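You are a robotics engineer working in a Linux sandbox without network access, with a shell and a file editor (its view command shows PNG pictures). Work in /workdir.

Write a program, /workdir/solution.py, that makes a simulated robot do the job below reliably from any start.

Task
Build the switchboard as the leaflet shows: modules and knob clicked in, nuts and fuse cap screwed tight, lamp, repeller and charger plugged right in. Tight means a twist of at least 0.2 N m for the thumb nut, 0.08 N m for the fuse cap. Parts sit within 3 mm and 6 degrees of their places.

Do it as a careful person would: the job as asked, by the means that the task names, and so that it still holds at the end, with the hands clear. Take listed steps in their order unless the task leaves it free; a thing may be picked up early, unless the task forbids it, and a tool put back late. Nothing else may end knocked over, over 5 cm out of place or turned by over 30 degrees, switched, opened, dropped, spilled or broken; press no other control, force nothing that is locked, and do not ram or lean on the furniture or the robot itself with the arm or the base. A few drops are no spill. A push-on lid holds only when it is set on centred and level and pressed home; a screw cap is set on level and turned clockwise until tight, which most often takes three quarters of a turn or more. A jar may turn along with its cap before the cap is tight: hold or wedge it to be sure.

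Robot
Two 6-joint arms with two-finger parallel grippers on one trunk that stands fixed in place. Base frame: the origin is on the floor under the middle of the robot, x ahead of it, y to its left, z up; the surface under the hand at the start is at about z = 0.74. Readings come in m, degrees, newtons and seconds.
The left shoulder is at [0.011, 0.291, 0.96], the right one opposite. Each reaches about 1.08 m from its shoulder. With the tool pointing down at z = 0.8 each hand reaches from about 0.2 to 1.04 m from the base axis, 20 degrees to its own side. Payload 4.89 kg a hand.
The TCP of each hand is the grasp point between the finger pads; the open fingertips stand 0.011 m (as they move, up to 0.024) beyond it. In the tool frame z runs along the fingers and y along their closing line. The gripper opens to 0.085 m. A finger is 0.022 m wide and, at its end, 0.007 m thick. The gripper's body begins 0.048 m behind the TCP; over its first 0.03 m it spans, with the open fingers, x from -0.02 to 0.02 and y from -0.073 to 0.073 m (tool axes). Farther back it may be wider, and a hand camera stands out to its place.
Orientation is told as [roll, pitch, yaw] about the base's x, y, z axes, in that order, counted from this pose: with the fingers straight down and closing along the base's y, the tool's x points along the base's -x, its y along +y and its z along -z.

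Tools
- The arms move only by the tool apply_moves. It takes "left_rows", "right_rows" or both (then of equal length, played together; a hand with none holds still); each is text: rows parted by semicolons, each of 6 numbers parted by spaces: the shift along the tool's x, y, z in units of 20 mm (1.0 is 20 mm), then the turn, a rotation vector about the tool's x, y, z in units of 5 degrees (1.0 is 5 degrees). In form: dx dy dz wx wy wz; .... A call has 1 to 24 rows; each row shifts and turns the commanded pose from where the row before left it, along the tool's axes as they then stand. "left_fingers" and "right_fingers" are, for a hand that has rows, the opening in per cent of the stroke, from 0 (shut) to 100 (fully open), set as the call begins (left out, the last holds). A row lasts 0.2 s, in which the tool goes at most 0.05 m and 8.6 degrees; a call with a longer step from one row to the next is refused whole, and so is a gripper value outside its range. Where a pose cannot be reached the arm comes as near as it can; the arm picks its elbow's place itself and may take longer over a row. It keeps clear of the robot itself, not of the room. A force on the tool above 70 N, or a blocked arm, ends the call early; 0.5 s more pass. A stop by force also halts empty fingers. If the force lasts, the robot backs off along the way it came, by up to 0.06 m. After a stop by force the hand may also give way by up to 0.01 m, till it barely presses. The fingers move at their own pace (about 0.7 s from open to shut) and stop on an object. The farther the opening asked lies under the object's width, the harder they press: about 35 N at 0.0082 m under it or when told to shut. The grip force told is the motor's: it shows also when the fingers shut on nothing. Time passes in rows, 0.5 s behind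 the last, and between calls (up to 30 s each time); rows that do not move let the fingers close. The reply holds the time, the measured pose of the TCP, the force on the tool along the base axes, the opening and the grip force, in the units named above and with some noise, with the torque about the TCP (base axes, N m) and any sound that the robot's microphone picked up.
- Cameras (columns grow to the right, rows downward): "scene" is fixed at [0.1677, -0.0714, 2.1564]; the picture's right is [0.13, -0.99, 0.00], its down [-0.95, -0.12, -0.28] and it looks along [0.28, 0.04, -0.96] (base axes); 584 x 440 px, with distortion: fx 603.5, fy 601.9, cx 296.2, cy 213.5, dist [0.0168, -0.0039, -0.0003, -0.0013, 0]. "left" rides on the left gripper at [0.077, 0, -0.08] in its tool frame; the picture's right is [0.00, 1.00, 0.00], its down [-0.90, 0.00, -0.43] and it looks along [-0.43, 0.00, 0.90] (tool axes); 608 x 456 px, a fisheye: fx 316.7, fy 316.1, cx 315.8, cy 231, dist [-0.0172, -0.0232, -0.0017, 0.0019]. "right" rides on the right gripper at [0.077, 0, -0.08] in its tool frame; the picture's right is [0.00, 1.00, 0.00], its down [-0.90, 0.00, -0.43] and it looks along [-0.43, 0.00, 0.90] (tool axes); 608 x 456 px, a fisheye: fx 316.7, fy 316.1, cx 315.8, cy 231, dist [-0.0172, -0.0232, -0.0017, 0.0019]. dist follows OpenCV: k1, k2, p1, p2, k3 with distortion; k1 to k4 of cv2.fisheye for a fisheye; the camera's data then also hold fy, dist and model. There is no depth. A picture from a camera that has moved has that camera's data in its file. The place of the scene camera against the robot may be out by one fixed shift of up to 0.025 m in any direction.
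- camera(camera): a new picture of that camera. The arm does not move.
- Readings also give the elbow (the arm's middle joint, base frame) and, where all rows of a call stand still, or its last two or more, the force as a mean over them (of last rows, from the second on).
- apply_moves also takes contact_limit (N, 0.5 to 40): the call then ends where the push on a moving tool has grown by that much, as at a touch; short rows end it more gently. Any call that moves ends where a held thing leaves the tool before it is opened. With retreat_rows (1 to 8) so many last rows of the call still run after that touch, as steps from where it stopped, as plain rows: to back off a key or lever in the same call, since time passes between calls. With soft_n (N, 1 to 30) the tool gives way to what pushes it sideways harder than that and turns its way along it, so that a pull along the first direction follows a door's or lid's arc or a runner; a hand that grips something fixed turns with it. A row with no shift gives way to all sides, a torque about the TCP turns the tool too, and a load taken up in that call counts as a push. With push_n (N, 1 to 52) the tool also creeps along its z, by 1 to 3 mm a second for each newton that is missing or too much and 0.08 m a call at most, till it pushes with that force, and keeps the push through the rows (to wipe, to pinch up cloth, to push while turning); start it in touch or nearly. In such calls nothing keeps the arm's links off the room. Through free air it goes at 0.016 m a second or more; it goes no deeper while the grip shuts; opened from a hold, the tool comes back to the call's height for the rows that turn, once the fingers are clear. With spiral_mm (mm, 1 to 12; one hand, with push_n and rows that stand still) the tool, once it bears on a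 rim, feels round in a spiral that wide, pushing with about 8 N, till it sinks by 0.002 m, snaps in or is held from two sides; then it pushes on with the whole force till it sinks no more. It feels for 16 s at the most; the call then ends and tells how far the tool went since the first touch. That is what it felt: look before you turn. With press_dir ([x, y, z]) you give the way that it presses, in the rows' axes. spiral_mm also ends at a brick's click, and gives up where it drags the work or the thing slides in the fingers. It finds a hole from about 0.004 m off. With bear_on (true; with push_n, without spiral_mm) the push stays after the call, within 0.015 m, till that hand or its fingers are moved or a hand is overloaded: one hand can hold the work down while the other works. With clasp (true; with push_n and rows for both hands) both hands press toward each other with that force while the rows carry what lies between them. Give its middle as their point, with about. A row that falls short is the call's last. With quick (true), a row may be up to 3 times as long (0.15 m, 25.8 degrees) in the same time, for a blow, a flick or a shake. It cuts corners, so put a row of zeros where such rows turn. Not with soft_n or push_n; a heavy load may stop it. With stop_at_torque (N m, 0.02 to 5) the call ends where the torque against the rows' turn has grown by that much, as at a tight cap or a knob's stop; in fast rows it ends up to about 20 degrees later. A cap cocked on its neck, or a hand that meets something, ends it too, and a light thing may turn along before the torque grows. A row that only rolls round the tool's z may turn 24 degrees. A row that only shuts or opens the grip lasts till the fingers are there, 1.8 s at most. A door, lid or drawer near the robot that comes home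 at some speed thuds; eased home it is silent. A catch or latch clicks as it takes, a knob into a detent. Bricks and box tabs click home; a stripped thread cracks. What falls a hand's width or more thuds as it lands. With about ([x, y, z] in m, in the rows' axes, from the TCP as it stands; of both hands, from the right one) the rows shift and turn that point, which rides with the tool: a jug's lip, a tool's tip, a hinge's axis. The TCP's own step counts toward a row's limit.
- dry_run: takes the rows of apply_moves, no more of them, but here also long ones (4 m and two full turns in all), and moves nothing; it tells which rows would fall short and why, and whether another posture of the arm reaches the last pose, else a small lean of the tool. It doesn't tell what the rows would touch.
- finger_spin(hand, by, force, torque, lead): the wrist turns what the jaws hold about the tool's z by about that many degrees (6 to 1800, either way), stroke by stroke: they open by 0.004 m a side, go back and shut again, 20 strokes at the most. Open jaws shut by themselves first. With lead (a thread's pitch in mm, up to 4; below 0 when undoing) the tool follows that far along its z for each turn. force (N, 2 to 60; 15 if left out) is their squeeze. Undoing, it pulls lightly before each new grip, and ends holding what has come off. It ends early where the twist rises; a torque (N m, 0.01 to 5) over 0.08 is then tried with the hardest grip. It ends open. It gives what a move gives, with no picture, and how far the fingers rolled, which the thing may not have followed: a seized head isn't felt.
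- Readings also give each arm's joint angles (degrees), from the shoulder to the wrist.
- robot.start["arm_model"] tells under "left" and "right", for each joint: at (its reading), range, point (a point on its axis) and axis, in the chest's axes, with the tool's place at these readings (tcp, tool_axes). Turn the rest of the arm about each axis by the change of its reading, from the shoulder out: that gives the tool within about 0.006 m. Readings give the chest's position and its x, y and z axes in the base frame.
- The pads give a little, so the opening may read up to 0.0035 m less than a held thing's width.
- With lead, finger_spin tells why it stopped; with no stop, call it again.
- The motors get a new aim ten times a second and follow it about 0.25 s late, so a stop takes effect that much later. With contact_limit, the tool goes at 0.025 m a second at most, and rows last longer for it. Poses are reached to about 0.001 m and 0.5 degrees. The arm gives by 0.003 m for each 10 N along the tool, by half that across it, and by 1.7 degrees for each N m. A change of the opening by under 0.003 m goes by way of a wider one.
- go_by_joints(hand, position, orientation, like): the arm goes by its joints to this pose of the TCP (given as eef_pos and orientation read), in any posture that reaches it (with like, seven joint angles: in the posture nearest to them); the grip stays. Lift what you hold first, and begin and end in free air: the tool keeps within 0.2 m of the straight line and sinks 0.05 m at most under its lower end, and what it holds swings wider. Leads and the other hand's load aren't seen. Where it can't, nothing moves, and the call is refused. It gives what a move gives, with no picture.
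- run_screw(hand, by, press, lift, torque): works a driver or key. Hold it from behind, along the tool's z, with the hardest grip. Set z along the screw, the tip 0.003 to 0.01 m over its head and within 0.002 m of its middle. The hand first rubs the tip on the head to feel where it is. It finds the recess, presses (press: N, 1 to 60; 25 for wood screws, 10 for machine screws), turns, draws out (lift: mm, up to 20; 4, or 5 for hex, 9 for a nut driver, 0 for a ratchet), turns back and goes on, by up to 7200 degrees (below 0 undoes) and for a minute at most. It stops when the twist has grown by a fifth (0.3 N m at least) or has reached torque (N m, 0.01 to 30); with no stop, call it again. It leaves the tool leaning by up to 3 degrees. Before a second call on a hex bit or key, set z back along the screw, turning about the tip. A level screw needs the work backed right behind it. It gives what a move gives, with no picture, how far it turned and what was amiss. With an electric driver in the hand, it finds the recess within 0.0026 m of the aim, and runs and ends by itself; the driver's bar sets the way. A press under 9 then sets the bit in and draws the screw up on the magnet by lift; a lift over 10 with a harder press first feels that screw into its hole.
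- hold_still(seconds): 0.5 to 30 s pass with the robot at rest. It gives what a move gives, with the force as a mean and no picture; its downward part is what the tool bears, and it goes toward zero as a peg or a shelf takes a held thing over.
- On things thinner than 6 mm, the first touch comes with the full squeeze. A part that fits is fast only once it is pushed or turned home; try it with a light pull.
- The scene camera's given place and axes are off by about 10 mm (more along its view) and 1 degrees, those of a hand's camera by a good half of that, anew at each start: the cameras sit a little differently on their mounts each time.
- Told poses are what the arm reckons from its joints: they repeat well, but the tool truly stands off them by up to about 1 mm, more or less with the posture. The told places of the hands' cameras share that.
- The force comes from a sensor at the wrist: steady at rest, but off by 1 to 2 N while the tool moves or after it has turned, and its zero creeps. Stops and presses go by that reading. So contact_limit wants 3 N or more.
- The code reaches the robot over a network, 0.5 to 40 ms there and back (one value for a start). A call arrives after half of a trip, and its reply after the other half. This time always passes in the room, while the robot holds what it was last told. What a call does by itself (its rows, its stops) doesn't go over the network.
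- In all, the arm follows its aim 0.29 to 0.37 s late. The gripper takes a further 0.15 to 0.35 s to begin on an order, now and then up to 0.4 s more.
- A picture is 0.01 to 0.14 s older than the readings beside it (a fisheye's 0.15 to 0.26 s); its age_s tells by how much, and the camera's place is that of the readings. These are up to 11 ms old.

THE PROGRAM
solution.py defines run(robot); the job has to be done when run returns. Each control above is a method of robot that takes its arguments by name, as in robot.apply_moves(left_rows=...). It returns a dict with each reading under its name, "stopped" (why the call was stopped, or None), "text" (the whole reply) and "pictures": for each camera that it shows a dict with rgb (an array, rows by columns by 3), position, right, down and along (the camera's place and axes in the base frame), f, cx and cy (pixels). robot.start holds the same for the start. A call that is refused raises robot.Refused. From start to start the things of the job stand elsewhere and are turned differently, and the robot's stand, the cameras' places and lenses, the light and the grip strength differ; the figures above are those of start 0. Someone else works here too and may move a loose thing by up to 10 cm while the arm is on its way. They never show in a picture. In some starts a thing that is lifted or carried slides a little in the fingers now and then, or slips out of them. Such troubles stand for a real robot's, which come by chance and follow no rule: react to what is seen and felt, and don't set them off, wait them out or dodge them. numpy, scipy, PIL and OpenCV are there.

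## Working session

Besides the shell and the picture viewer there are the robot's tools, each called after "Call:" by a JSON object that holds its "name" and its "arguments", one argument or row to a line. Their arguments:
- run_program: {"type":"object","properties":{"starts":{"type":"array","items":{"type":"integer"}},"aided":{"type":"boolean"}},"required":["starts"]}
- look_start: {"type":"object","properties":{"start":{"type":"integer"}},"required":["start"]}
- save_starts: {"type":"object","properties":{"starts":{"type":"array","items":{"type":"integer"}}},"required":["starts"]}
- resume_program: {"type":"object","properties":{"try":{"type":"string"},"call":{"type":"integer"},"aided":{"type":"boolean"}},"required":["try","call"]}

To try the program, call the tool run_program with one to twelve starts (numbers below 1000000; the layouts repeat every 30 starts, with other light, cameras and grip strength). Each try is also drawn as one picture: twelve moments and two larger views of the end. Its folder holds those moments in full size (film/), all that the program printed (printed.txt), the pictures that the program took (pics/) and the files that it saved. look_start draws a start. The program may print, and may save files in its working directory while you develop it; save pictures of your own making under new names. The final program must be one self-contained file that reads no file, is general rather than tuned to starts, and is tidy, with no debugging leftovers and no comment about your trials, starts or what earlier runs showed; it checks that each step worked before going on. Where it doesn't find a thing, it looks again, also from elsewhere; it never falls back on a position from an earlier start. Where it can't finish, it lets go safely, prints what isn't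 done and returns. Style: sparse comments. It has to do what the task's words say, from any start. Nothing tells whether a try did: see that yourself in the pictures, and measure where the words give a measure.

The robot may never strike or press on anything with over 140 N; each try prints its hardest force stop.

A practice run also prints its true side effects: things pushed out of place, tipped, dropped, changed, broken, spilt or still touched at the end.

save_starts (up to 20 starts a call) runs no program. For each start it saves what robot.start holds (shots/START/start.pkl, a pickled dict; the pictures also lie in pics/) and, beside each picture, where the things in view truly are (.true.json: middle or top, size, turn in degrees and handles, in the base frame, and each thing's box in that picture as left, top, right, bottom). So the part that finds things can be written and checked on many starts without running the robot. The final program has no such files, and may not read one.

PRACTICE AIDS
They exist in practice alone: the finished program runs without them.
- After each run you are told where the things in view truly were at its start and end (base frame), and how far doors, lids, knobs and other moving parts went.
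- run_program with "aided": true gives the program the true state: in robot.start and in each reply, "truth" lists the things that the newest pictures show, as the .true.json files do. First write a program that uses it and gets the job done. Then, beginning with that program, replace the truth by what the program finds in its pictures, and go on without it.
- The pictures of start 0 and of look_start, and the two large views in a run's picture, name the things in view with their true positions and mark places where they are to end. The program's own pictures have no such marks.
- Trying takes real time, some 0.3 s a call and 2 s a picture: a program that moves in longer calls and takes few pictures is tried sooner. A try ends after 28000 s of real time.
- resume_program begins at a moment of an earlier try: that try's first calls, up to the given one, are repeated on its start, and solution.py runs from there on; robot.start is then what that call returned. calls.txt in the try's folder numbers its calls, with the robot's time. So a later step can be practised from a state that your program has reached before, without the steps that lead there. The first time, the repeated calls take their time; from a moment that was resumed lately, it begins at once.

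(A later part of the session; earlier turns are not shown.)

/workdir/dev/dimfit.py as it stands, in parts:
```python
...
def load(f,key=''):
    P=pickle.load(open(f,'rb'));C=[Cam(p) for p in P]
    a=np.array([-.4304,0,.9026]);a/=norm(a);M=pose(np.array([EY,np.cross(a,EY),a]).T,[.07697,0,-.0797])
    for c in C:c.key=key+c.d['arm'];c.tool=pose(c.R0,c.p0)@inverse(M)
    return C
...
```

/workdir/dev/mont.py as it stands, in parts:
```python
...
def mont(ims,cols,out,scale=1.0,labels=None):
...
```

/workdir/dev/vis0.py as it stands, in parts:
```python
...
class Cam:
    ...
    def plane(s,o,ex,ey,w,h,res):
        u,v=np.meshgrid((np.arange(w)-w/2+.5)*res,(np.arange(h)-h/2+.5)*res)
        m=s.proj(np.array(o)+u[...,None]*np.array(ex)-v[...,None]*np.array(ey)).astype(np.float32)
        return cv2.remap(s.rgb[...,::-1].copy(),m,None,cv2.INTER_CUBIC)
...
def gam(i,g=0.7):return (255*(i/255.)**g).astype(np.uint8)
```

```bash
cd /workdir; cat src/a_geom.py; cat src/d_arm.py
```

```text
"""Builds the switchboard of the leaflet with two arms and their hand cameras."""
import itertools

import cv2
import numpy as np
from scipy import ndimage
from scipy.spatial import ConvexHull
from scipy.spatial.transform import Rotation

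MM = 1e-3
EX, EY, EZ = np.eye(3)


class Trouble(Exception):
    """A step did not work out."""


# ---------------------------------------------------------------- poses

def pose(R=None, p=(0, 0, 0)):
    T = np.eye(4)
    if R is not None:
        T[:3, :3] = R
    T[:3, 3] = p
    return T


def shift(x=0.0, y=0.0, z=0.0):
    return pose(p=(x, y, z))


def rotation(vector):
    return cv2.Rodrigues(np.asarray(vector, float))[0]


def turn(axis, degrees):
    return pose(rotation(np.radians(degrees) * np.asarray(axis, float)))


def rotvec(R):
    return Rotation.from_matrix(R[:3, :3]).as_rotvec()


def inverse(T):
    return pose(T[:3, :3].T, -T[:3, :3].T @ T[:3, 3])


def apply(T, points):
    return np.asarray(points) @ T[:3, :3].T + T[:3, 3]


def norm(v):
    return np.linalg.norm(v, axis=-1)


def unit(v):
    return v / (norm(v)[..., None] + 1e-12)


def wrap(degrees, period=360):
    return (degrees + period / 2) % period - period / 2


def heading(v):
    return np.degrees(np.arctan2(v[1], v[0]))


def angle(a, b):
    return np.degrees(np.arccos(np.clip(unit(a) @ unit(b), -1, 1)))


def gap(A, B):
    """Distance (m) and angle (degrees) between two poses."""
    return norm(A[:3, 3] - B[:3, 3]), np.degrees(norm(rotvec(inverse(A) @ B)))


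def about(point, T):
    return shift(*point) @ T @ shift(*-np.asarray(point))


def blend(A, B, share):
    R = A[:3, :3] @ rotation(share * rotvec(inverse(A) @ B))
    return pose(R, A[:3, 3] + share * (B[:3, 3] - A[:3, 3]))


# ---------------------------------------------------------------- shapes

COLOURS = ('bench', 'wood', 'white', 'cream', 'dark', 'grey', 'red', 'green', 'blue', 'sky',
           'yellow', 'brass', 'orange', 'any')
BENCH, WOOD, WHITE, CREAM, DARK, GREY, RED, GREEN, BLUE, SKY, YELLOW, BRASS, ORANGE, ANY = range(len(COLOURS))
NOTHING = -1


class Solid:
    """A convex piece of one colour, given by its corners in mm."""

    def __init__(self, corners, colour, crease=40, pitch=1.5):
        self.colour = colour
        hull = ConvexHull(np.asarray(corners, float) * MM)
        self.corners = hull.points[hull.vertices]
        self.planes = np.unique(hull.equations.round(7) + 0.0, axis=0)
        self.low, self.high = self.corners.min(0), self.corners.max(0)
        self.centre = (self.low + self.high) / 2
        self.radius = norm(self.corners - self.centre).max()
        self.triangles = hull.points[hull.simplices]
        self.normals = hull.equations[:, :3]
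        rows = []
        for i, (simplex, neighbours) in enumerate(zip(hull.simplices, hull.neighbors)):
            for k, j in enumerate(neighbours):
                bend = self.normals[i] @ self.normals[j]
                if j < i or bend > 0.99999:
                    continue
                a, b = hull.points[np.delete(simplex, k)]
                length = norm(b - a)
                count = max(1, round(length / (pitch * MM)))
                rest = [*(b - a) / length, *self.normals[i], *self.normals[j],
                        bend < np.cos(np.radians(crease)), length / count]
                rows += [[*a + (b - a) * (n + 0.5) / count, *rest] for n in range(count)]
        self.edges = np.array(rows)

    def cast(self, origin, rays):
        """Where rays from one origin enter the solid, and through which face."""
        height = self.planes[:, :3] @ origin + self.planes[:, 3]
        rate = rays @ self.planes[:, :3].T + 1e-15
        t = -height / rate
        entering = np.where(rate < 0, t, -np.inf)
        face = entering.argmax(1)
        near = entering.max(1)
        far = np.where(rate > 0, t, np.inf).min(1)
        return np.where((near < far) & (near > 0), near, np.inf), self.planes[face, :3]

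    def distance(self, points):
        return (points @ self.planes[:, :3].T + self.planes[:, 3]).max(-1)


def box(size_x, size_y, z0, z1, colour, x=0.0, y=0.0, **style):
    return Solid(list(itertools.product((x - size_x / 2, x + size_x / 2),
                                        (y - size_y / 2, y + size_y / 2), (z0, z1))), colour, **style)


def lathe(profile, colour, x=0.0, y=0.0, sides=24, **style):
    a = np.arange(sides) * 2 * np.pi / sides
    return Solid([(x + r * c, y + r * s, z) for r, z in profile
                  for c, s in zip(np.cos(a), np.sin(a))], colour, **style)


def rod(diameter, z0, z1, colour, x=0.0, y=0.0):
    return lathe([(diameter / 2, z0), (diameter / 2, z1)], colour, x, y, 32 if diameter > 12 else 16)


def soft_box(size_x, size_y, z0, z1, radius, colour):
    ball = unit(np.array([v for v in itertools.product((0, 1), repeat=3) if any(v)], float)) * radius
    inner = np.array([size_x, size_y, z1 - z0]) / 2 - radius
    return Solid([(inner + v) * signs + (0, 0, (z0 + z1) / 2) for v in ball
                  for signs in itertools.product((-1, 1), repeat=3)], colour, crease=90)


class Shape:
    """A rigid thing made of solids."""

    def __init__(self, solids):
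        self.solids = solids
        self.edges = np.concatenate([s.edges for s in solids])
        self.owner = np.concatenate([np.full(len(s.edges), i) for i, s in enumerate(solids)])
        self.corners = np.concatenate([s.corners for s in solids])
        self.centre = (self.corners.min(0) + self.corners.max(0)) / 2
        self.radius = norm(self.corners - self.centre).max()

    def cast(self, origin, rays):
        """Depth, colour and face normal that each ray meets first."""
        depth = np.full(len(rays), np.inf)
        colour = np.full(len(rays), NOTHING)
        normal = np.zeros((len(rays), 3))
        for solid in self.solids:
            to = solid.centre - origin
            near = np.flatnonzero(to @ to - (rays @ to) ** 2 < solid.radius ** 2)
            if len(near):
                t, n = solid.cast(origin, rays[near])
                first = t < depth[near]
                hit = near[first]
                depth[hit], colour[hit], normal[hit] = t[first], solid.colour, n[first]
        return depth, colour, normal

    def outline(self, eye, spread=0.003):
        """The edge samples seen from eye: their indices, the way across them and the colours beside them."""
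        e = self.edges
        sight = eye - e[:, :3]
        front_a = np.einsum('ij,ij->i', sight, e[:, 6:9]) > 0
        front_b = np.einsum('ij,ij->i', sight, e[:, 9:12]) > 0
        index = np.flatnonzero((front_a != front_b) | (front_a & (e[:, 12] > 0)))
        reach = norm(sight[index])
        rays = -sight[index] / reach[:, None]
        across = np.cross(rays, e[index, 3:6])
        oblique = norm(across) > 0.3
        across = unit(across)
        hits = self.cast(eye, np.concatenate([rays, rays - spread * across, rays + spread * across]))
        depth, colour, normal = (h.reshape(3, len(index), *h.shape[1:]) for h in hits)
        depth = np.minimum(depth, 9)
        sides = eye + depth[1:, :, None] * (rays + np.array([-spread, spread])[:, None, None] * across)
        step = np.abs(np.einsum('ij,ij->i', sides[0] - sides[1], normal[1])) > 0.6 * MM
        differs = (colour[1] != colour[2]) | (np.einsum('ij,ij->i', normal[1], normal[2]) < 0.7) | step
        keep = oblique & differs & (depth[0] > reach - 0.3 * MM) & (depth[1:].min(0) > reach - 5 * MM)
        return index[keep], across[keep], colour[1:, keep].T

    def distance(self, points):
        return np.min([s.distance(points) for s in self.solids], 0)


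# ---------------------------------------------------------------- arms

DOWN = pose(np.diag([-1.0, 1.0, -1.0]))
LENS_AXIS = unit(np.array([-0.4304, 0, 0.9026]))
MOUNT = pose(np.array([EY, np.cross(LENS_AXIS, EY), LENS_AXIS]).T, (0.07697, 0, -0.0797))
STROKE = 85.3


def tool_at(point, yaw=0.0, lean=0.0):
    """A tool pose; lean tips the fingers toward the way that yaw faces."""
    return shift(*point) @ turn(EZ, yaw) @ turn(EY, -lean) @ DOWN


def camera_at(point, yaw, dip):
    """The tool pose that puts the camera at point, looking dip degrees below the horizon."""
    return tool_at(point, yaw, 64.5 - dip) @ shift(*-MOUNT[:3, 3])


def camera_on(target, distance, yaw, dip):
    return camera_at(target, yaw, dip) @ shift(*-distance * LENS_AXIS)


def split_lean(T):
    """The rotation vector that leans a downward tool to T, and the yaw that remains."""
    axis = np.cross(-EZ, T[:3, 2])
    lean = unit(axis) * np.radians(angle(-EZ, T[:3, 2]))
    return lean, heading(rotation(-lean) @ -T[:3, 0])


class Arm:
    def __init__(self, robot, name):
        self.robot, self.name = robot, name
        model = robot.start['arm_model'][name]
        points = np.array(model['point']) + robot.start['chest position']
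        side = np.array(model['axis'][1])
        flat = points - np.outer((points - points[0]) @ side, side)
        self.base = points[0]
        self.offsets = (points[[3, 4, 6]] - points[0]) @ side
        self.upper, self.fore = norm(flat[3] - flat[1]), norm(flat[4] - flat[3])
        self.wrist = abs((points[6] - points[5]) @ model['axis'][5])
        self.hand = abs((np.array(model['tcp']) - model['point'][5]) @ model['axis'][6])
        self.mount = MOUNT.copy()
        self.bias = np.zeros(3), np.eye(3)
        self.heard = ''
        self.read(robot.start)
        self.note_bias(robot.start['pictures'][name])
        self.aim = self.tool.copy()

    def read(self, reply):
        self.reply = reply
        angles = reply[self.name + '_orientation']
        self.told = pose(Rotation.from_euler('xyz', angles, degrees=True).as_matrix(),
                         reply[self.name + '_eef_pos']) @ DOWN
        self.tool = pose(self.bias[1] @ self.told[:3, :3], self.told[:3, 3] + self.bias[0])
        self.width = reply[self.name + '_grip_width'] / MM
        self.force = np.array(reply[self.name + '_force'])
        return reply

    def note_bias(self, picture):
        """Refers the pose readings to the pose that comes with the pictures."""
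        u, _, v = np.linalg.svd(np.array([picture['right'], picture['down'], picture['along']]).T)
        self.tool = pose(u @ v, picture['position']) @ inverse(MOUNT)
        self.bias = self.tool[:3, 3] - self.told[:3, 3], self.tool[:3, :3] @ self.told[:3, :3].T

    def look(self):
        picture = self.robot.camera(camera=self.name)['pictures'][self.name]
        self.note_bias(picture)
        return View(picture, self)

    def posture(self, T):
        """The wrist's roll and balls (x, y, z, radius) round the arm's links, or None if out of reach."""
        z = T[:3, 2]
        wrist = T[:3, 3] - self.hand * z
        span = wrist - self.base
        if norm(span[:2]) < 0.25:
            return None
        a = np.arctan2(span[1], span[0]) - np.arcsin(self.offsets[2] / norm(span[:2]))
        ahead, side = np.array([np.cos(a), np.sin(a), 0]), np.array([-np.sin(a), np.cos(a), 0])
        axis = unit(np.cross(z, side))
        end = wrist - self.wrist * axis - self.offsets[2] * side
        reach = norm(end - self.base)
        if not 0.22 < reach < self.upper + self.fore - 0.006 or abs(z @ side) > 0.9:
            return None
        rise = np.arcsin((end - self.base)[2] / reach) + np.arccos(
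            (self.upper ** 2 + reach ** 2 - self.fore ** 2) / (2 * self.upper * reach))
        elbow = self.base + self.upper * (np.cos(rise) * ahead + np.sin(rise) * EZ)
        outward = -np.sign(self.offsets[2]) * side
        balls = [(*wrist - 0.02 * z, 0.056), (*wrist - (self.wrist + 0.02) * axis, 0.056),
                 (*end + 0.012 * outward, 0.056), ((*(elbow + end) / 2, 0.045)), (*elbow, 0.062)]
        return np.degrees(np.arctan2(np.cross(axis, T[:3, 0]) @ z, -axis @ T[:3, 0])), np.array(balls)

    def send(self, path, opening=None, **options):
        """Plays a list of poses, one a row. Tells whether it got through without a stop."""
        if opening is not None:
            options[self.name + '_fingers'] = float(np.clip(100 * opening / STROKE, 0, 100))
        for first in range(0, len(path), 24):
            poses = [self.aim] + path[first:first + 24]
            steps = [inverse(a) @ b for a, b in zip(poses, poses[1:])]
            rows = [np.r_[s[:3, 3] / 0.02, np.degrees(rotvec(s)) / 5] for s in steps]
            options[self.name + '_rows'] = ';'.join(' '.join(f'{v:.6f}' for v in row) for row in rows)
            stopped = self.read(self.robot.apply_moves(**options))['stopped']
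            self.aim = poses[-1]
            if stopped and "row's line" in stopped:
                line = poses[-1][:3, 3] - poses[0][:3, 3]
                share = (self.tool - poses[0])[:3, 3] @ line / max(line @ line, 1e-9)
                self.aim = blend(poses[0], poses[-1], np.clip(share, 0, 1))
                if gap(self.aim, self.tool)[0] > 2 * MM or gap(self.aim, self.tool)[1] > 1:
                    self.aim = self.tool.copy()
            elif stopped or 'the measured one' in self.reply['text']:
                self.aim = self.tool.copy()
            if stopped:
                return False
        return True

    @staticmethod
    def line(start, goal, step=0.04):
        distance, degrees = gap(start, goal)
        count = int(max(distance / step, degrees / 8)) + 1
        return [blend(start, goal, (i + 1) / count) for i in range(count)]

    def sweep(self, start, goal, step=0.04):
        """Like line, but the wrist turns the way that its range allows."""
        (lean_a, yaw_a), (lean_b, yaw_b) = split_lean(start), split_lean(goal)
        change = wrap(yaw_b - yaw_a)
        ends = self.posture(start), self.posture(goal)
        if ends[0] and ends[1]:
            change += 360 * round((ends[1][0] - ends[0][0] - change) / 360)
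        degrees = abs(change) + np.degrees(norm(lean_b - lean_a))
        count = int(max(gap(start, goal)[0] / step, degrees / 8.4)) + 1
        return [pose(rotation(lean_a + s * (lean_b - lean_a)), start[:3, 3] + s * (goal - start)[:3, 3])
                @ turn(EZ, yaw_a + s * change) @ DOWN for s in np.arange(1, count + 1) / count]
```

```bash
cd /workdir; for f in dev/collect.py dev/dimfit.py dev/fit1.py dev/fit2.py dev/vis0.py dev/mont.py; do echo "=== $f"; cat $f; done; ls runs
```

```text
=== dev/collect.py

import pickle
PICS=[]
class View:
    def __init__(s,p,arm):
        p=dict(p);p['arm']=arm.name;p['width']=arm.width;PICS.append(p)
def run(robot):
    L,R=Arm(robot,'left'),Arm(robot,'right')
    tr={t['name']:np.array(t['centre']) for t in robot.start['truth']}
    def v(A,T,tag):
        po=A.posture(T)
        if po is None: return
        A.send(A.sweep(A.aim,T)+[T],STROKE)
        g=gap(A.tool,T)
        if g[0]>.003 or A.reply['stopped']:print(tag,g,A.reply['stopped']);A.aim=A.tool.copy()
        A.look();PICS[-1]['tag']=tag;PICS[-1]['roll']=(po[0],A.reply[A.name+'_joint angles'][6])
    for x,y in [(.62,0),(.62,.32),(.4,.32),(.4,0)]:v(L,camera_at((x,y,1.09),0,78),'lsurvey')
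    b=tr['surface box']
    a=heading(b-L.base)
    for yaw,dip in [(a-90,60),(a,45),(a+90,60)]:v(L,camera_on(b,.23,yaw,dip),'lbox')
    for n in['module grid','cover plate']:
        for yaw,dip in [(50,62),(-40,62)]:v(L,camera_on(tr[n],.21,yaw,dip),n)
    L.send(L.sweep(L.aim,tool_at((.45,.42,1.05))))
    for x,y in [(.36,-.41),(.55,-.41),(.72,-.41),(.72,-.2),(.55,-.2),(.36,-.2)]:v(R,camera_at((x,y,1.03),0,76),'rsurvey')
    a=heading(b-R.base)
    for yaw,dip in [(a-90,60),(a,45),(a+90,60)]:v(R,camera_on(b,.23,yaw,dip),'rbox')
    o=tr['fuse module']-[.603,-.243,.77]
    for p,yaw in [((.77,-.17,.77),70),((.77,-.17,.77),-20),((.78,-.33,.77),-50),((.78,-.33,.77),40)]:v(R,camera_on(o+p,.19,yaw,60),'plugs')
    f=tr['cartridge fuse'].copy();f[1]=max(f[1],o[1]-.42)
    for yaw in(0,-80):v(R,camera_on(f,.18,yaw,58),'fuse')
    R.send(R.sweep(R.aim,tool_at((.42,-.36,1.05))))
    p=robot.camera(camera='scene')['pictures']['scene'];p['tag']='scene';p['arm']='scene'
    pickle.dump(dict(pics=PICS,scene=p,truth=robot.start['truth']),open('survey.pkl','wb'))
=== dev/dimfit.py
import sys;sys.path.insert(0,'/workdir/dev');sys.path.insert(0,'/workdir/src')
from vis0 import *
from a_geom import *
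def samp(img,uv):
    return cv2.remap(img,uv.astype(np.float32),None,cv2.INTER_LINEAR)
def prep(c):
    c.img=cv2.GaussianBlur(c.rgb.astype(np.float32),(0,0),0.7)
    if not hasattr(c,'mask'):
        m=np.zeros(c.rgb.shape[:2],np.uint8);cv2.circle(m,(316,231),315,1,-1);m[:5]=0;m[:,:5]=0;m[:,-5:]=0
        cv2.fillPoly(m,[np.array([(40,456),(80,350),(135,345),(185,285),(225,285),(222,420),(410,420),(412,285),(455,285),(500,345),(560,350),(590,456)])],0);c.mask=m
def measure(c,sh,T,rng,usemask=True):
    idx,ac,col=sh.outline(apply(inverse(T),c.p));X=apply(T,sh.edges[idx,:3]);t=sh.edges[idx,3:6]@T[:3,:3].T
    uv=c.proj(X);tt=unit(c.proj(X+1e-4*t)-uv);n=np.c_[-tt[:,1],tt[:,0]]
    ok=(uv[:,0]>3)&(uv[:,0]<604)&(uv[:,1]>3)&(uv[:,1]<452)
    if usemask:ok[ok]=c.mask[uv[ok,1].astype(int),uv[ok,0].astype(int)]>0
    idx,X,uv,n,tt,col=idx[ok],X[ok],uv[ok],n[ok],tt[ok],col[ok]
    if len(idx)==0:return None
    s=np.arange(-rng-1,rng+1.01,.5)
    pr=sum(samp(c.img,uv[:,None]+s[None,:,None]*n[:,None]+k*tt[:,None]) for k in(-1,0,1))/3
    g=norm(pr[:,2:]-pr[:,:-2]);s=s[1:-1]
    pk=(g[:,1:-1]>=g[:,2:])&(g[:,1:-1]>g[:,:-2])&(g[:,1:-1]>4)
    sc=pk*np.sqrt(g[:,1:-1])*np.exp(-.5*(s[1:-1]/rng)**2*2);k=sc.argmax(1)+1;r=np.arange(len(k))
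    a,b,d=g[r,k-1],g[r,k],g[r,k+1];off=s[k]+.25*(a-d)/(a-2*b+d-1e-9);w=np.minimum(b/15,1)*(sc.max(1)>0)
    G=np.stack([np.sum((c.proj(X+1e-5*e)-uv)*n,1)/1e-5 for e in np.eye(3)],1)
    return dict(idx=idx,X=X,G=G,off=np.where(w>0,off,0),w=w,uv=uv,n=n,col=col)
def fit(items,D,free,HE,iters,fithe=True,viewsig=0.3e-3):
    """items: dict(f=builder(D)->solids,T=pose,cams=[..],lock=sigmas)"""
    cams=list({id(c):c for it in items for c in it['cams']}.values())
    for c in cams:
        prep(c)
        if not hasattr(c,'dp'):c.dp=np.zeros(3)
    hk=list(HE);nD=len(free);nI=6*len(items);N=nD+nI+6*len(hk)+3*len(cams)
    dB={}
    for it in items:
        f=it['f']
        if f not in dB:
            used=set()
            class Spy(dict):
                def __getitem__(s,k):used.add(k);return dict.__getitem__(s,k)
            bb=lambda D:np.array([[s.low,s.high] for s in f(D)])
            b0=bb(Spy(D));dB[f]={k:(bb({**D,k:D[k]+.01})-b0)/.01 for k in free if k in used}
    for rng in iters:
        for c in cams:c.fix(HE[c.key]);c.p=c.p+c.dp
        H=np.zeros((N,N));b=np.zeros(N);SH={f:Shape(f(D)) for f in dB};st=[]
        for i,it in enumerate(items):
            sh=it['sh']=SH[it['f']];rs=[]
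            for c in it['cams']:
                T=it['T']
                if it.get('tool'):T=shift(*c.dp)@c.tool@T
                m=measure(c,sh,T,rng,not it.get('tool'))
                if m is None:continue
                if 'sel' in it:m['w']=m['w']*it['sel'](sh.edges[m['idx'],:3],m['col'])
                J=np.zeros((len(m['w']),N));G=m['G'];ow=sh.owner[m['idx']]
                lo=np.array([s.low for s in sh.solids])[ow];hi=np.array([s.high for s in sh.solids])[ow];u=(sh.edges[m['idx'],:3]-lo)/(hi-lo)
                for k,d in dB[it['f']].items():J[:,free.index(k)]=np.sum((d[ow,0]*(1-u)+d[ow,1]*u)*(G@T[:3,:3]),1)
                J[:,nD+6*i:nD+6*i+3]=G;J[:,nD+6*i+3:nD+6*i+6]=np.cross(m['X']-T[:3,3],G)
                o=nD+nI+6*hk.index(c.key);J[:,o:o+3]=-G@c.R;J[:,o+3:o+6]=-np.cross(m['X']-c.p,G)@c.R
                if not it.get('tool'):o=nD+nI+6*len(hk)+3*cams.index(c);J[:,o:o+3]=-G
                w=m['w']/(1+(m['off']/(0.25*rng))**2)**2/0.5**2
                nz=np.flatnonzero(np.abs(J).sum(0));Jn=J[:,nz];H[np.ix_(nz,nz)]+=Jn.T@(Jn*w[:,None]);b[nz]+=Jn.T@(w*m['off']);rs+=list(np.abs(m['off'][m['w']>.3]))
            st.append(np.median(rs) if rs else -1)
        pri=np.r_[np.full(nD,1/(0.15 if rng>4 else 0.5)**2),np.concatenate([1/np.array(it.get('lock',[.005]*3+[.1]*3))**2 for it in items]),np.full(6*len(hk),1/.005**2 if fithe else 1e16),np.full(3*len(cams),30/viewsig**2)]
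        b[-3*len(cams):]-=pri[-3*len(cams):]*np.concatenate([c.dp for c in cams])
        x=np.linalg.solve(H+np.diag(pri),b)
        for k,v in zip(free,x):D[k]+=v
        for i,it in enumerate(items):
            d=x[nD+6*i:nD+6*i+6];it['T']=pose(rotation(d[3:])@it['T'][:3,:3],it['T'][:3,3]+d[:3])
        for j,k in enumerate(hk):HE[k]=HE[k]+x[nD+nI+6*j:nD+nI+6*j+6]
        for j,c in enumerate(cams):c.dp=c.dp+x[N-3*len(cams)+3*j:][:3]
    print('med res',np.round(st,2));print({k:round(float(D[k]),2) for k in free})
    for k in hk:print(k,np.round(HE[k][:3]*1e3,2),np.round(np.degrees(HE[k][3:]),3))
    print('view dp rms',np.round(1e3*np.std([c.dp for c in cams],0),2))
    for it in items:
        if not it.get('tool'):print(it['f'].__name__,np.round(it['T'][:3,3]*1e3,1),np.round(Rot.from_matrix(it['T'][:3,:3]).as_euler('xyz',degrees=True),1))
def draw(c,sh,T,n=420):
    idx,ac,col=sh.outline(apply(inverse(T),c.p));uv=c.proj(apply(T,sh.edges[idx,:3]))
    m=(uv.min(0)+uv.max(0))/2;s=n/((uv.max(0)-uv.min(0)).max()*1.15+6)
    A=np.array([[s,0,n/2-s*m[0]],[0,s,n/2-s*m[1]]]);im=gam(cv2.warpAffine(c.rgb[...,::-1].copy(),A,(n,n),flags=cv2.INTER_CUBIC))
    for p in uv:cv2.circle(im,tuple(int(v) for v in np.round(16*(A@[*p,1]))),14,(255,0,255),-1,cv2.LINE_AA,4)
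    return im
def load(f,key=''):
    P=pickle.load(open(f,'rb'));C=[Cam(p) for p in P]
    a=np.array([-.4304,0,.9026]);a/=norm(a);M=pose(np.array([EY,np.cross(a,EY),a]).T,[.07697,0,-.0797])
    for c in C:c.key=key+c.d['arm'];c.tool=pose(c.R0,c.p0)@inverse(M)
    return C
def at(x,y,z,yaw):return shift(x,y,z)@turn(EZ,yaw)
=== dev/fit1.py
from dimfit import *
C=load('dev/close0.pkl');HE=pickle.load(open('dev/he0.pkl','rb'))
D=dict(bx=21,by=37,bz=23,hx=23,hy=46,hz=33,sbx=45,shx=47,hole=9.5,ring=8,rx=17,ry=36,rz=36.5,px=14,py=26,pz=35,fd=15,fz=45,fh=7,dd=18,dz=34,sd=6,sz=47,nd=26,nz=14,nh=6,cd=23,cz=25,kd=21,kz=17)
def base(D):return [box(D['bx'],D['by'],0,D['bz'],DARK),box(D['hx'],D['hy'],D['bz'],D['hz'],WHITE)]
def switch(D):return base(D)+[box(D['rx'],D['ry'],D['hz'],D['rz'],WHITE)]
def pilot(D):return base(D)+[box(D['px'],D['py'],D['hz'],D['pz'],ORANGE)]
def fusem(D):return base(D)+[rod(D['fd'],D['hz'],D['fz'],DARK),rod(D['fh'],D['fz'],D['fz']+.05,ANY)]
def dimmer(D):return base(D)+[rod(D['dd'],D['hz']-1,D['dz'],BLUE),rod(D['sd'],D['dz'],D['sz'],ANY)]
def socket(D):return [box(D['sbx'],D['by'],0,D['bz'],DARK),box(D['shx'],D['hy'],D['bz'],D['hz'],RED)]+[rod(D['ring'],D['hz'],D['hz']+.1,ANY,x=s*D['hole']) for s in(-1,1)]
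def nut(D):return [rod(D['nd'],0,D['nz'],BRASS),rod(D['nh'],D['nz'],D['nz']+.05,ANY)]
def cap(D):return [rod(D['cd'],0,D['cz'],DARK)]
def knob(D):return [rod(D['kd'],0,D['kz'],BLUE)]
def item(f,x,y,z=.748,yaw=-90):return dict(f=f,T=at(x,y,z,yaw),cams=[c for c in C[22:] if norm(c.p-[x,y,z+.02])<.21])
items=[item(switch,.603,-.155),item(switch,.603,-.199),item(fusem,.603,-.243),item(pilot,.603,-.287),item(dimmer,.603,-.331),item(socket,.688,-.17),item(socket,.688,-.245),item(socket,.688,-.32),item(nut,.523,-.165),item(cap,.511,-.342),item(knob,.713,-.387),item(switch,.637,-.455,.74,-14)]
for it in items:it['lock']=[1e-7]*6
fit(items,D,[],HE,[8,6,5,4],viewsig=1e-5)
for it in items:it['lock']=[.002]*3+[1e-6,1e-6,.01]
fit(items,D,list(D),HE,[4,4,3,3,3,2,2,2,2,2])
pickle.dump(HE,open('dev/he1.pkl','wb'))
ims=[]
for i,cs in [(1,[22,24]),(2,[22,24]),(3,[26]),(4,[26,28]),(6,[30,32]),(8,[22]),(9,[44]),(10,[32])]:
    ims+=[draw(C[k],items[i]['sh'],items[i]['T'],380) for k in cs]
mont(ims,4,'view/a.png')
=== dev/fit2.py
from dimfit import *
C=load('dev/close0.pkl');HE=pickle.load(open('dev/he1.pkl','rb'))
D=dict(ox=208,oy=130,wall=4,rim=52,base=15,floor=18,barz=23,barl=154,barw=4,b1=24,b2=42,post=18,st=90,stz=74,gx=208,gy=130,gz=14,gi=13.5,go=52.5,gl=71,div=2,gh=7,vx=208,vy=130,vz=8,vi=9.3,vo=56.7,vl=72.5,hl=80,hw=8,hz=22,vh=7,std=6)
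def sbox(D):
    w=D['wall'];s=[box(D['ox'],D['oy'],D['base'],D['floor'],CREAM)]
    for k in(-1,1):
        s+=[box(D['ox'],w,D['floor'],D['rim'],CREAM,y=k*(D['oy']-w)/2),box(w,D['oy']-2*w,D['floor'],D['rim'],CREAM,x=k*(D['ox']-w)/2),rod(D['post'],D['floor'],D['rim'],CREAM,x=k*D['st']),rod(D['std'],D['rim'],D['stz'],BRASS,x=k*D['st'])]
        s+=[box(D['barl'],D['barw'],D['floor'],D['barz'],ORANGE,y=k*D[b]) for b in('b1','b2')]
    return s
def frame(X,Y,z,i,o,l,h,col):
    s=[box(2*l,2*i,0,z,col)]
    for k in(-1,1):s+=[box(2*l,Y/2-o,0,z,col,y=k*(Y/2+o)/2),box(X/2-l,Y,0,z,col,x=k*(X/2+l)/2),rod(h,z,z+.05,ANY,x=k*90)]
    return s
def grid(D):
    return frame(D['gx'],D['gy'],D['gz'],D['gi'],D['go'],D['gl'],D['gh'],GREY)+[box(D['div'],D['go']-D['gi'],0,D['gz'],GREY,x=x,y=k*(D['go']+D['gi'])/2) for k,xs in[(1,(-24,0,24)),(-1,(-48,-24,0,24))] for x in xs]
def cover(D):return frame(D['vx'],D['vy'],D['vz'],D['vi'],D['vo'],D['vl'],D['vh'],CREAM)+[box(D['hl'],D['hw'],D['vz'],D['hz'],CREAM)]
items=[dict(f=sbox,T=at(.463,.035,.74,125),cams=C[:7],lock=[.002,.002,1e-7,1e-6,1e-6,.01]),dict(f=grid,T=at(.498,.312,.749,24)@turn(EX,-3)@turn(EY,-2.5),cams=C[7:12]),dict(f=cover,T=at(.704,.383,.761,-80),cams=C[12:17],lock=[.002,.002,1e-7,1e-6,1e-6,.01])]
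fit(items,D,[],HE,[10,8,8,6,6,5,4],viewsig=1e-5)
fit(items,D,list(D),HE,[5,4,4,3,3,3,2,2,2,2,2])
pickle.dump(HE,open('dev/he2.pkl','wb'))
ims=[draw(C[k],items[i]['sh'],items[i]['T'],600) for i,k in[(0,5),(1,10),(2,13)]]
D=dict(w=22,gap=85.3,t=7,tip=11,len=37.5)
def pads(D):return [box(D['w'],D['t'],D['tip']-D['len'],D['tip'],DARK,y=k*(D['gap']+D['t'])/2) for k in(-1,1)]
it=[dict(f=pads,T=np.eye(4),cams=C[:17]+C[22:],tool=True,lock=[1e-7]*6)]
fit(it,D,list(D),HE,[10,8,8,6,6,5,4,4,4,4,3,3,3,2,2],fithe=False,viewsig=1e-6)
ims+=[draw(C[k],it[0]['sh'],C[k].tool,600) for k in(5,32)]
mont(ims,3,'view/a.png')
=== dev/vis0.py
import numpy as np,cv2,pickle,sys
from scipy.spatial.transform import Rotation as Rot
sys.path.insert(0,'/workdir/dev')
from mont import mont
class Cam:
    def __init__(s,d,corr=None):
        s.d=d;s.rgb=d['rgb'];s.p=np.array(d['position'],float)
        R=np.array([d['right'],d['down'],d['along']],float).T;u,_,v=np.linalg.svd(R);s.R=u@v
        s.p0,s.R0=s.p.copy(),s.R.copy()
        s.f=np.array([d['f'],d.get('fy',d['f'])]);s.c=np.array([d['cx'],d['cy']]);s.k=d['dist']
        if corr is not None:s.fix(corr)
    def fix(s,c):
        s.p=s.p0+s.R0@c[:3];s.R=s.R0@Rot.from_rotvec(c[3:6]).as_matrix()
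    def proj(s,P):
        Q=(np.asarray(P)-s.p)@s.R;r=np.hypot(Q[...,0],Q[...,1])+1e-12;t=np.arctan2(r,Q[...,2]);t2=t*t;k=s.k
        return Q[...,:2]*(t*(1+t2*(k[0]+t2*(k[1]+t2*(k[2]+t2*k[3]))))/r)[...,None]*s.f+s.c
    def ray(s,uv):
        q=(np.asarray(uv,float)-s.c)/s.f;td=np.linalg.norm(q,axis=-1)+1e-12;t=td.copy();k=s.k
        for i in range(12):t2=t*t;t=td/(1+t2*(k[0]+t2*(k[1]+t2*(k[2]+t2*k[3]))))
        return np.concatenate([q*(np.sin(t)/td)[...,None],np.cos(t)[...,None]],-1)@s.R.T
    def plane(s,o,ex,ey,w,h,res):
        u,v=np.meshgrid((np.arange(w)-w/2+.5)*res,(np.arange(h)-h/2+.5)*res)
        m=s.proj(np.array(o)+u[...,None]*np.array(ex)-v[...,None]*np.array(ey)).astype(np.float32)
        return cv2.remap(s.rgb[...,::-1].copy(),m,None,cv2.INTER_CUBIC)
    def zoom(s,o,size,n=400):
        a=np.array(o)-s.p;a/=np.linalg.norm(a);ex=np.cross(a,[0,0,1]);ex/=np.linalg.norm(ex)
        return s.plane(o,ex,np.cross(ex,a),n,n,size/n)
def gam(i,g=0.7):return (255*(i/255.)**g).astype(np.uint8)
=== dev/mont.py
import sys,cv2,numpy as np
def mont(ims,cols,out,scale=1.0,labels=None):
    ims=[cv2.imread(i) if isinstance(i,str) else i for i in ims]
    ims=[cv2.resize(i,None,fx=scale,fy=scale,interpolation=cv2.INTER_CUBIC) if scale!=1 else i.copy() for i in ims]
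    h=max(i.shape[0] for i in ims);w=max(i.shape[1] for i in ims)
    rows=(len(ims)+cols-1)//cols
    M=np.zeros((rows*h,cols*w,3),np.uint8)
    for k,i in enumerate(ims):
        if i.ndim==2: i=cv2.cvtColor(i,cv2.COLOR_GRAY2BGR)
        if labels: cv2.putText(i,str(labels[k]),(4,16),0,0.55,(0,255,255),1)
        M[k//cols*h:k//cols*h+i.shape[0],k%cols*w:k%cols*w+i.shape[1]]=i
    cv2.imwrite(out,M)
if __name__=='__main__':
    mont(sys.argv[4:],int(sys.argv[1]),sys.argv[3],float(sys.argv[2]),[f.split('/')[-1][:-4] for f in sys.argv[4:]])
003_start0
004_start0
005_start0
006_start0
007_start0
007_start1
007_start2
007_start3
008_start10
008_start11
008_start12
008_start13
008_start14
008_start15
008_start4
008_start5
008_start6
008_start7
008_start8
008_start9
009_start16
009_start17
009_start18
009_start19
009_start20
009_start21
009_start22
009_start23
009_start24
009_start25
009_start26
009_start27
010_start28
010_start29
```

View /workdir/start0/pics/000_scene.png

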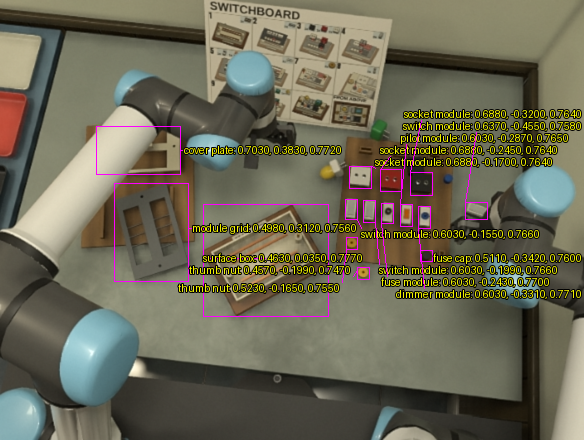

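```bash
cd /workdir; cat > dev/sv.py <<'E'
import sys,glob,pickle,cv2,numpy as np
sys.path.insert(0,'/workdir/dev')
from mont import mont
def survey(n):return pickle.load(open(sorted(glob.glob(f'/workdir/runs/0[01][0789]_start{n}/survey.pkl'))[0],'rb'))
if __name__=='__main__':
    ims=[];lab=[]
    for n in sys.argv[3:]:
        s=survey(int(n))
        for i,p in enumerate(s['pics']):
            if p['tag'] in sys.argv[1].split(','):ims.append(p['rgb'][...,::-1].copy());lab.append(f"{n}:{i}")
    mont(ims,int(sys.argv[2]),'view/a.png',1,lab)
E
python dev/sv.py rsurvey,plugs,fuse 3 0; python -c "
import sys;sys.path.insert(0,'dev')
from sv import *
s=survey(0)
for t in s['truth']:print(t)
print({k:v for k,v in s['pics'][0].items() if k!='rgb'})
print({k:v for k,v in s['scene'].items() if k!='rgb'})
"
```

```text
{'name': 'surface box', 'centre': [0.463, 0.035, 0.777], 'size': [0.244, 0.176, 0.075], 'yaw': 125.0, 'tilt': 0, 'foot_top_z': [0.74, 0.815]}
{'name': 'module grid', 'centre': [0.498, 0.312, 0.756], 'size': [0.208, 0.13, 0.014], 'yaw': 24.0, 'tilt': 4, 'foot_top_z': [0.744, 0.767]}
{'name': 'cover plate', 'centre': [0.703, 0.383, 0.772], 'size': [0.208, 0.13, 0.022], 'yaw': -80.0, 'tilt': 0, 'foot_top_z': [0.761, 0.783]}
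{'name': 'cartridge fuse', 'centre': [0.574, -0.447, 0.752], 'size': [0.006, 0.006, 0.025], 'yaw': -96.0, 'tilt': 0, 'foot_top_z': [0.74, 0.765]}
{'name': 'socket module', 'centre': [0.688, -0.17, 0.764], 'size': [0.047, 0.046, 0.033], 'yaw': -90.0, 'tilt': 0, 'foot_top_z': [0.748, 0.781]}
{'name': 'switch module', 'centre': [0.603, -0.155, 0.766], 'size': [0.023, 0.046, 0.037], 'yaw': -90.0, 'tilt': 0, 'foot_top_z': [0.748, 0.785]}
{'name': 'switch module', 'centre': [0.603, -0.199, 0.766], 'size': [0.023, 0.046, 0.037], 'yaw': -90.0, 'tilt': 0, 'foot_top_z': [0.748, 0.785]}
{'name': 'socket module', 'centre': [0.688, -0.245, 0.764], 'size': [0.047, 0.046, 0.033], 'yaw': -90.0, 'tilt': 0, 'foot_top_z': [0.748, 0.781]}
{'name': 'fuse module', 'centre': [0.603, -0.243, 0.77], 'size': [0.023, 0.046, 0.045], 'yaw': -90.0, 'tilt': 0, 'foot_top_z': [0.748, 0.793]}
{'name': 'pilot module', 'centre': [0.603, -0.287, 0.765], 'size': [0.023, 0.046, 0.035], 'yaw': -90.0, 'tilt': 0, 'foot_top_z': [0.748, 0.783]}
{'name': 'dimmer module', 'centre': [0.603, -0.331, 0.771], 'size': [0.023, 0.046, 0.047], 'yaw': -90.0, 'tilt': 0, 'foot_top_z': [0.748, 0.795]}
{'name': 'switch module', 'centre': [0.637, -0.455, 0.758], 'size': [0.023, 0.046, 0.037], 'yaw': -14.0, 'tilt': 0, 'foot_top_z': [0.74, 0.777]}
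{'name': 'socket module', 'centre': [0.688, -0.32, 0.764], 'size': [0.047, 0.046, 0.033], 'yaw': -90.0, 'tilt': 0, 'foot_top_z': [0.748, 0.781]}
{'name': 'thumb nut', 'centre': [0.523, -0.165, 0.755], 'size': [0.026, 0.026, 0.014], 'yaw': -90.0, 'tilt': 0, 'foot_top_z': [0.748, 0.762]}
{'name': 'thumb nut', 'centre': [0.457, -0.199, 0.747], 'size': [0.026, 0.026, 0.014], 'yaw': -157.0, 'tilt': 0, 'foot_top_z': [0.74, 0.754]}
{'name': 'fuse cap', 'centre': [0.511, -0.342, 0.76], 'size': [0.023, 0.023, 0.025], 'yaw': 31.0, 'tilt': 0, 'foot_top_z': [0.748, 0.773]}
{'position': array([ 6.196e-01, -4.000e-04,  1.090e+00]), 'right': array([0.0033, 1.    , 0.0047]), 'down': array([ 0.9775, -0.0041,  0.2111]), 'along': array([ 0.2111,  0.004 , -0.9775]), 'f': 316.7, 'cx': 315.8, 'cy': 231.0, 'fy': 316.1, 'dist': array([-0.0172, -0.0232, -0.0017,  0.0019]), 'model': 'fisheye', 'age_s': 0.178, 'arm': 'left', 'width': 85.3, 'tag': 'lsurvey', 'roll': (np.float64(21.68278205550504), 21.8)}
{'position': array([ 0.1677, -0.0714,  2.1564]), 'right': array([ 0.1269, -0.9919,  0.    ]), 'down': array([-0.9515, -0.1217, -0.2825]), 'along': array([ 0.2802,  0.0358, -0.9593]), 'f': 603.5, 'cx': 296.2, 'cy': 213.5, 'fy': 601.9, 'dist': array([ 0.0168, -0.0039, -0.0003, -0.0013,  0.    ]), 'model': 'radial', 'age_s': 0.028, 'tag': 'scene', 'arm': 'scene'}
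```

View /workdir/view/a.png

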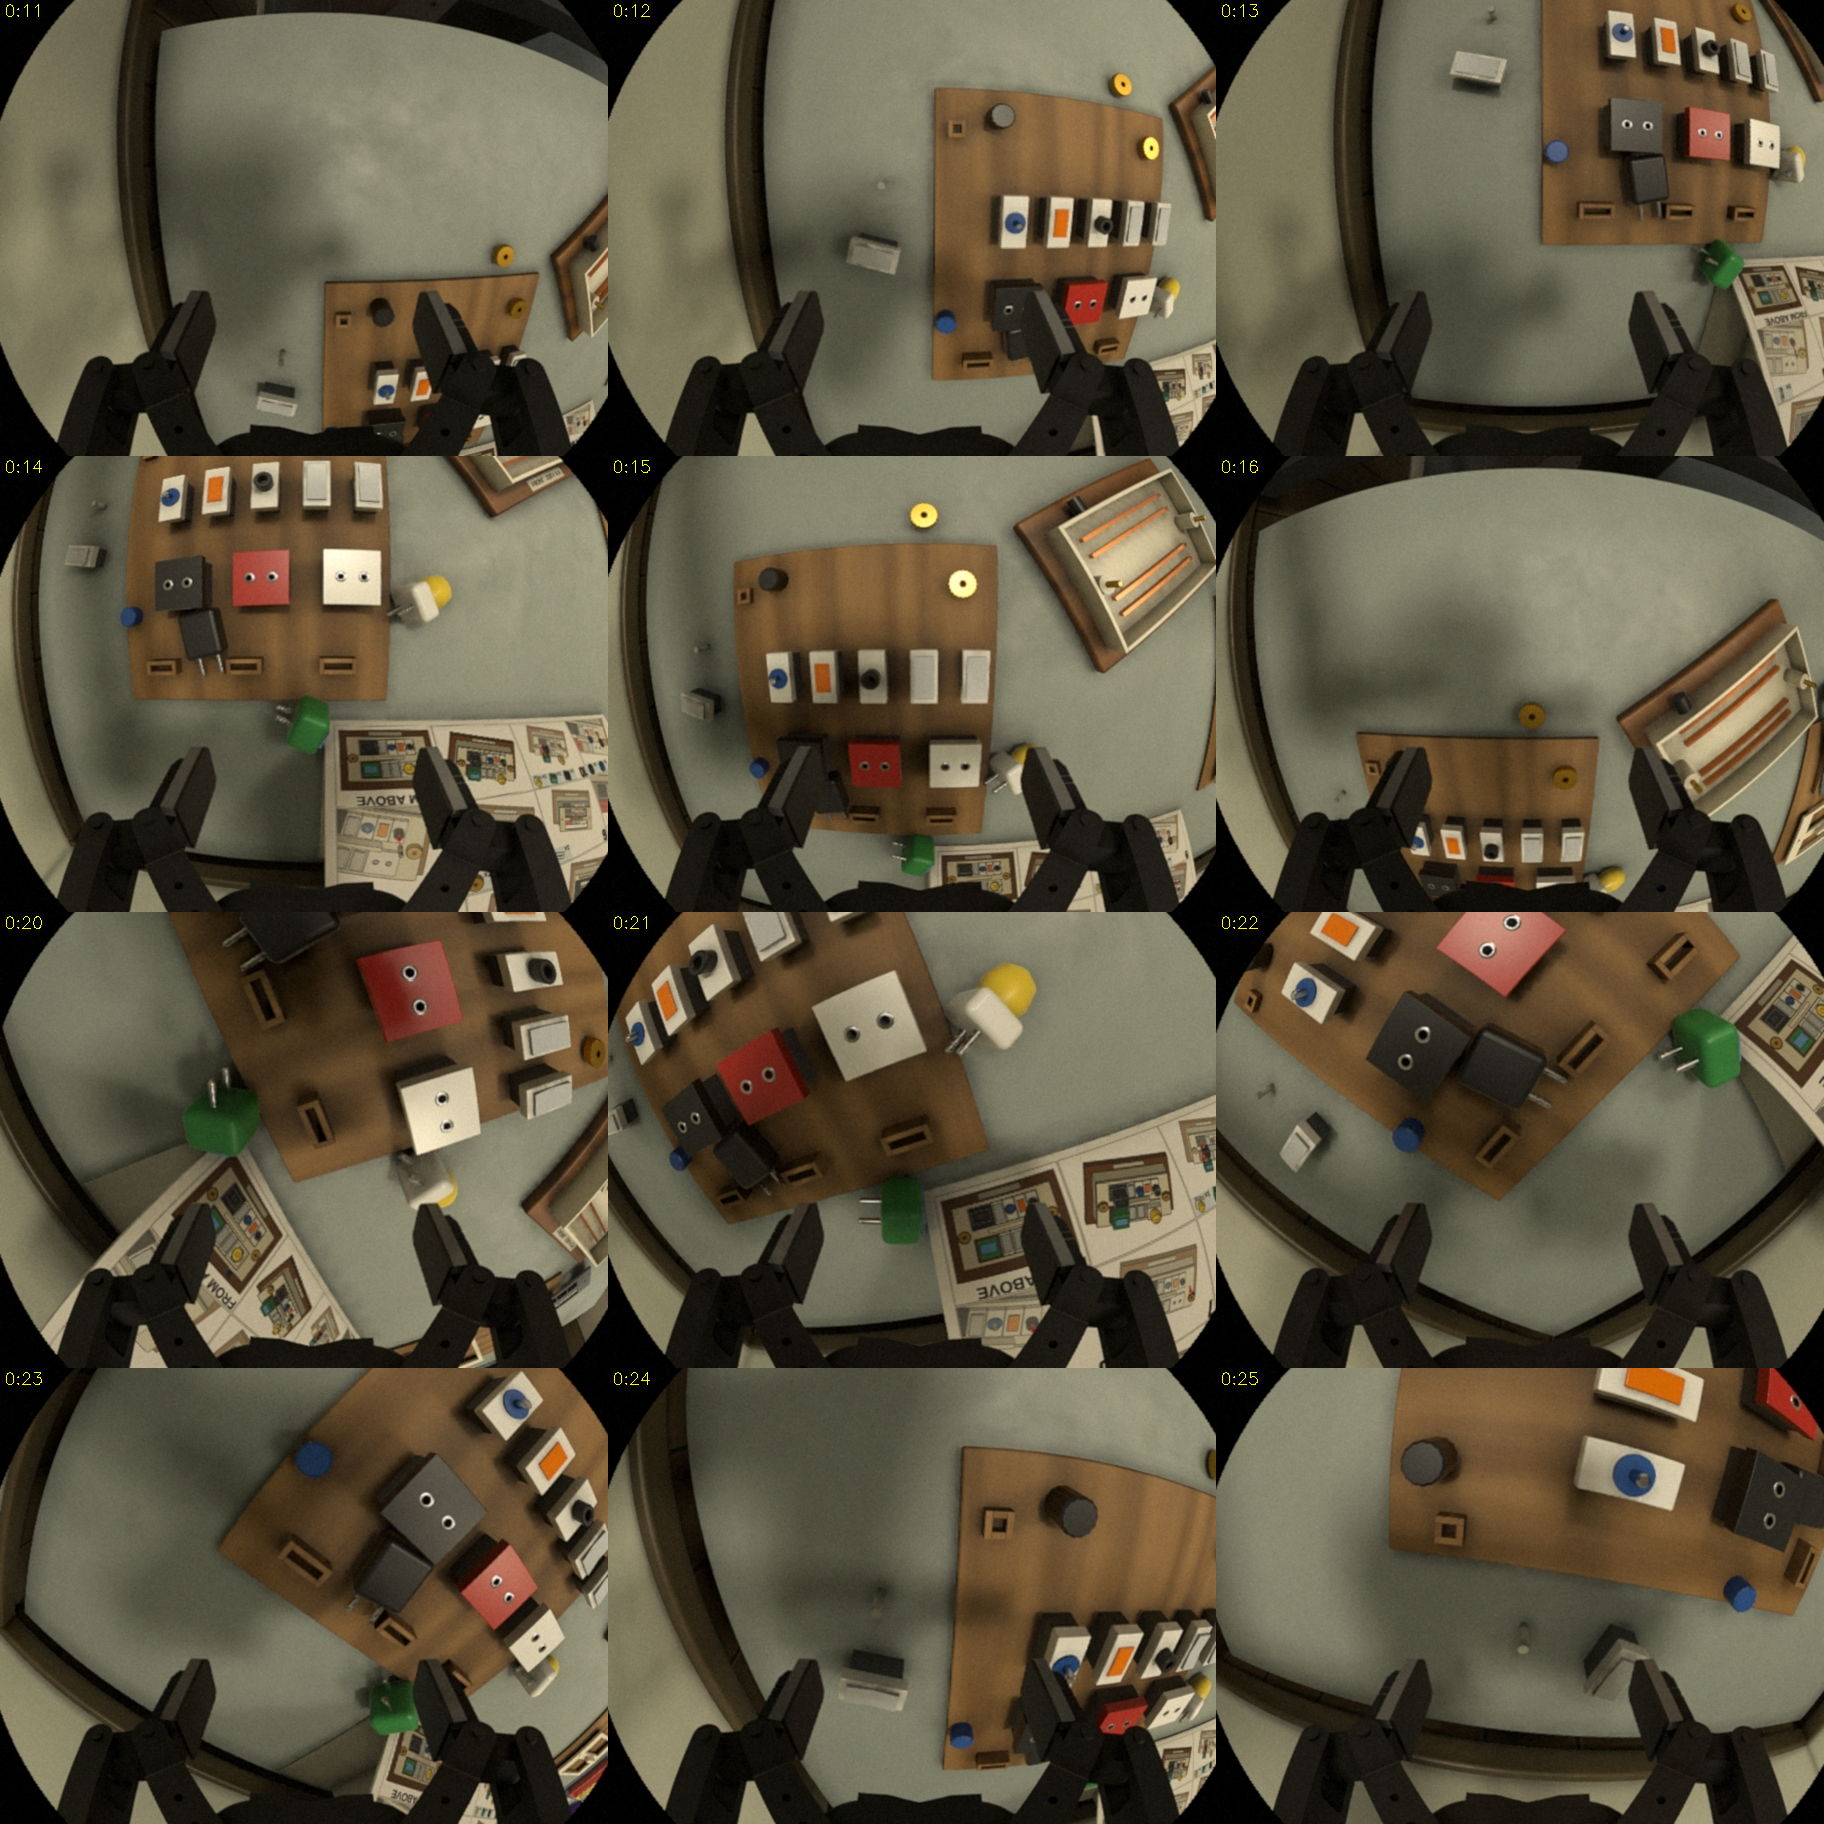

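```bash
cd /workdir; cat > dev/t1.py <<'E'
from sv import *
from vis0 import *
for half in (0,1):
    ims=[];lab=[]
    for n in range(15*half,15*half+15):
        s=survey(n);tr={t['name']:np.array(t['centre']) for t in s['truth']};o=tr['fuse module']-[.603,-.243,.77]
        P=[p for p in s['pics'] if p['tag']=='rsurvey']
        c=Cam(P[3],np.array([0,0,-.005,0,0,0]))
        ims.append(gam(c.plane(np.array([.70,-.28,.76])+o,[0,-1,0],[1,0,0],470,400,.001),.8));lab.append(n)
    mont(ims,4,f'view/{"ab"[half]}.png',1,lab)
E
python dev/t1.py
```

```text
(no output)
```

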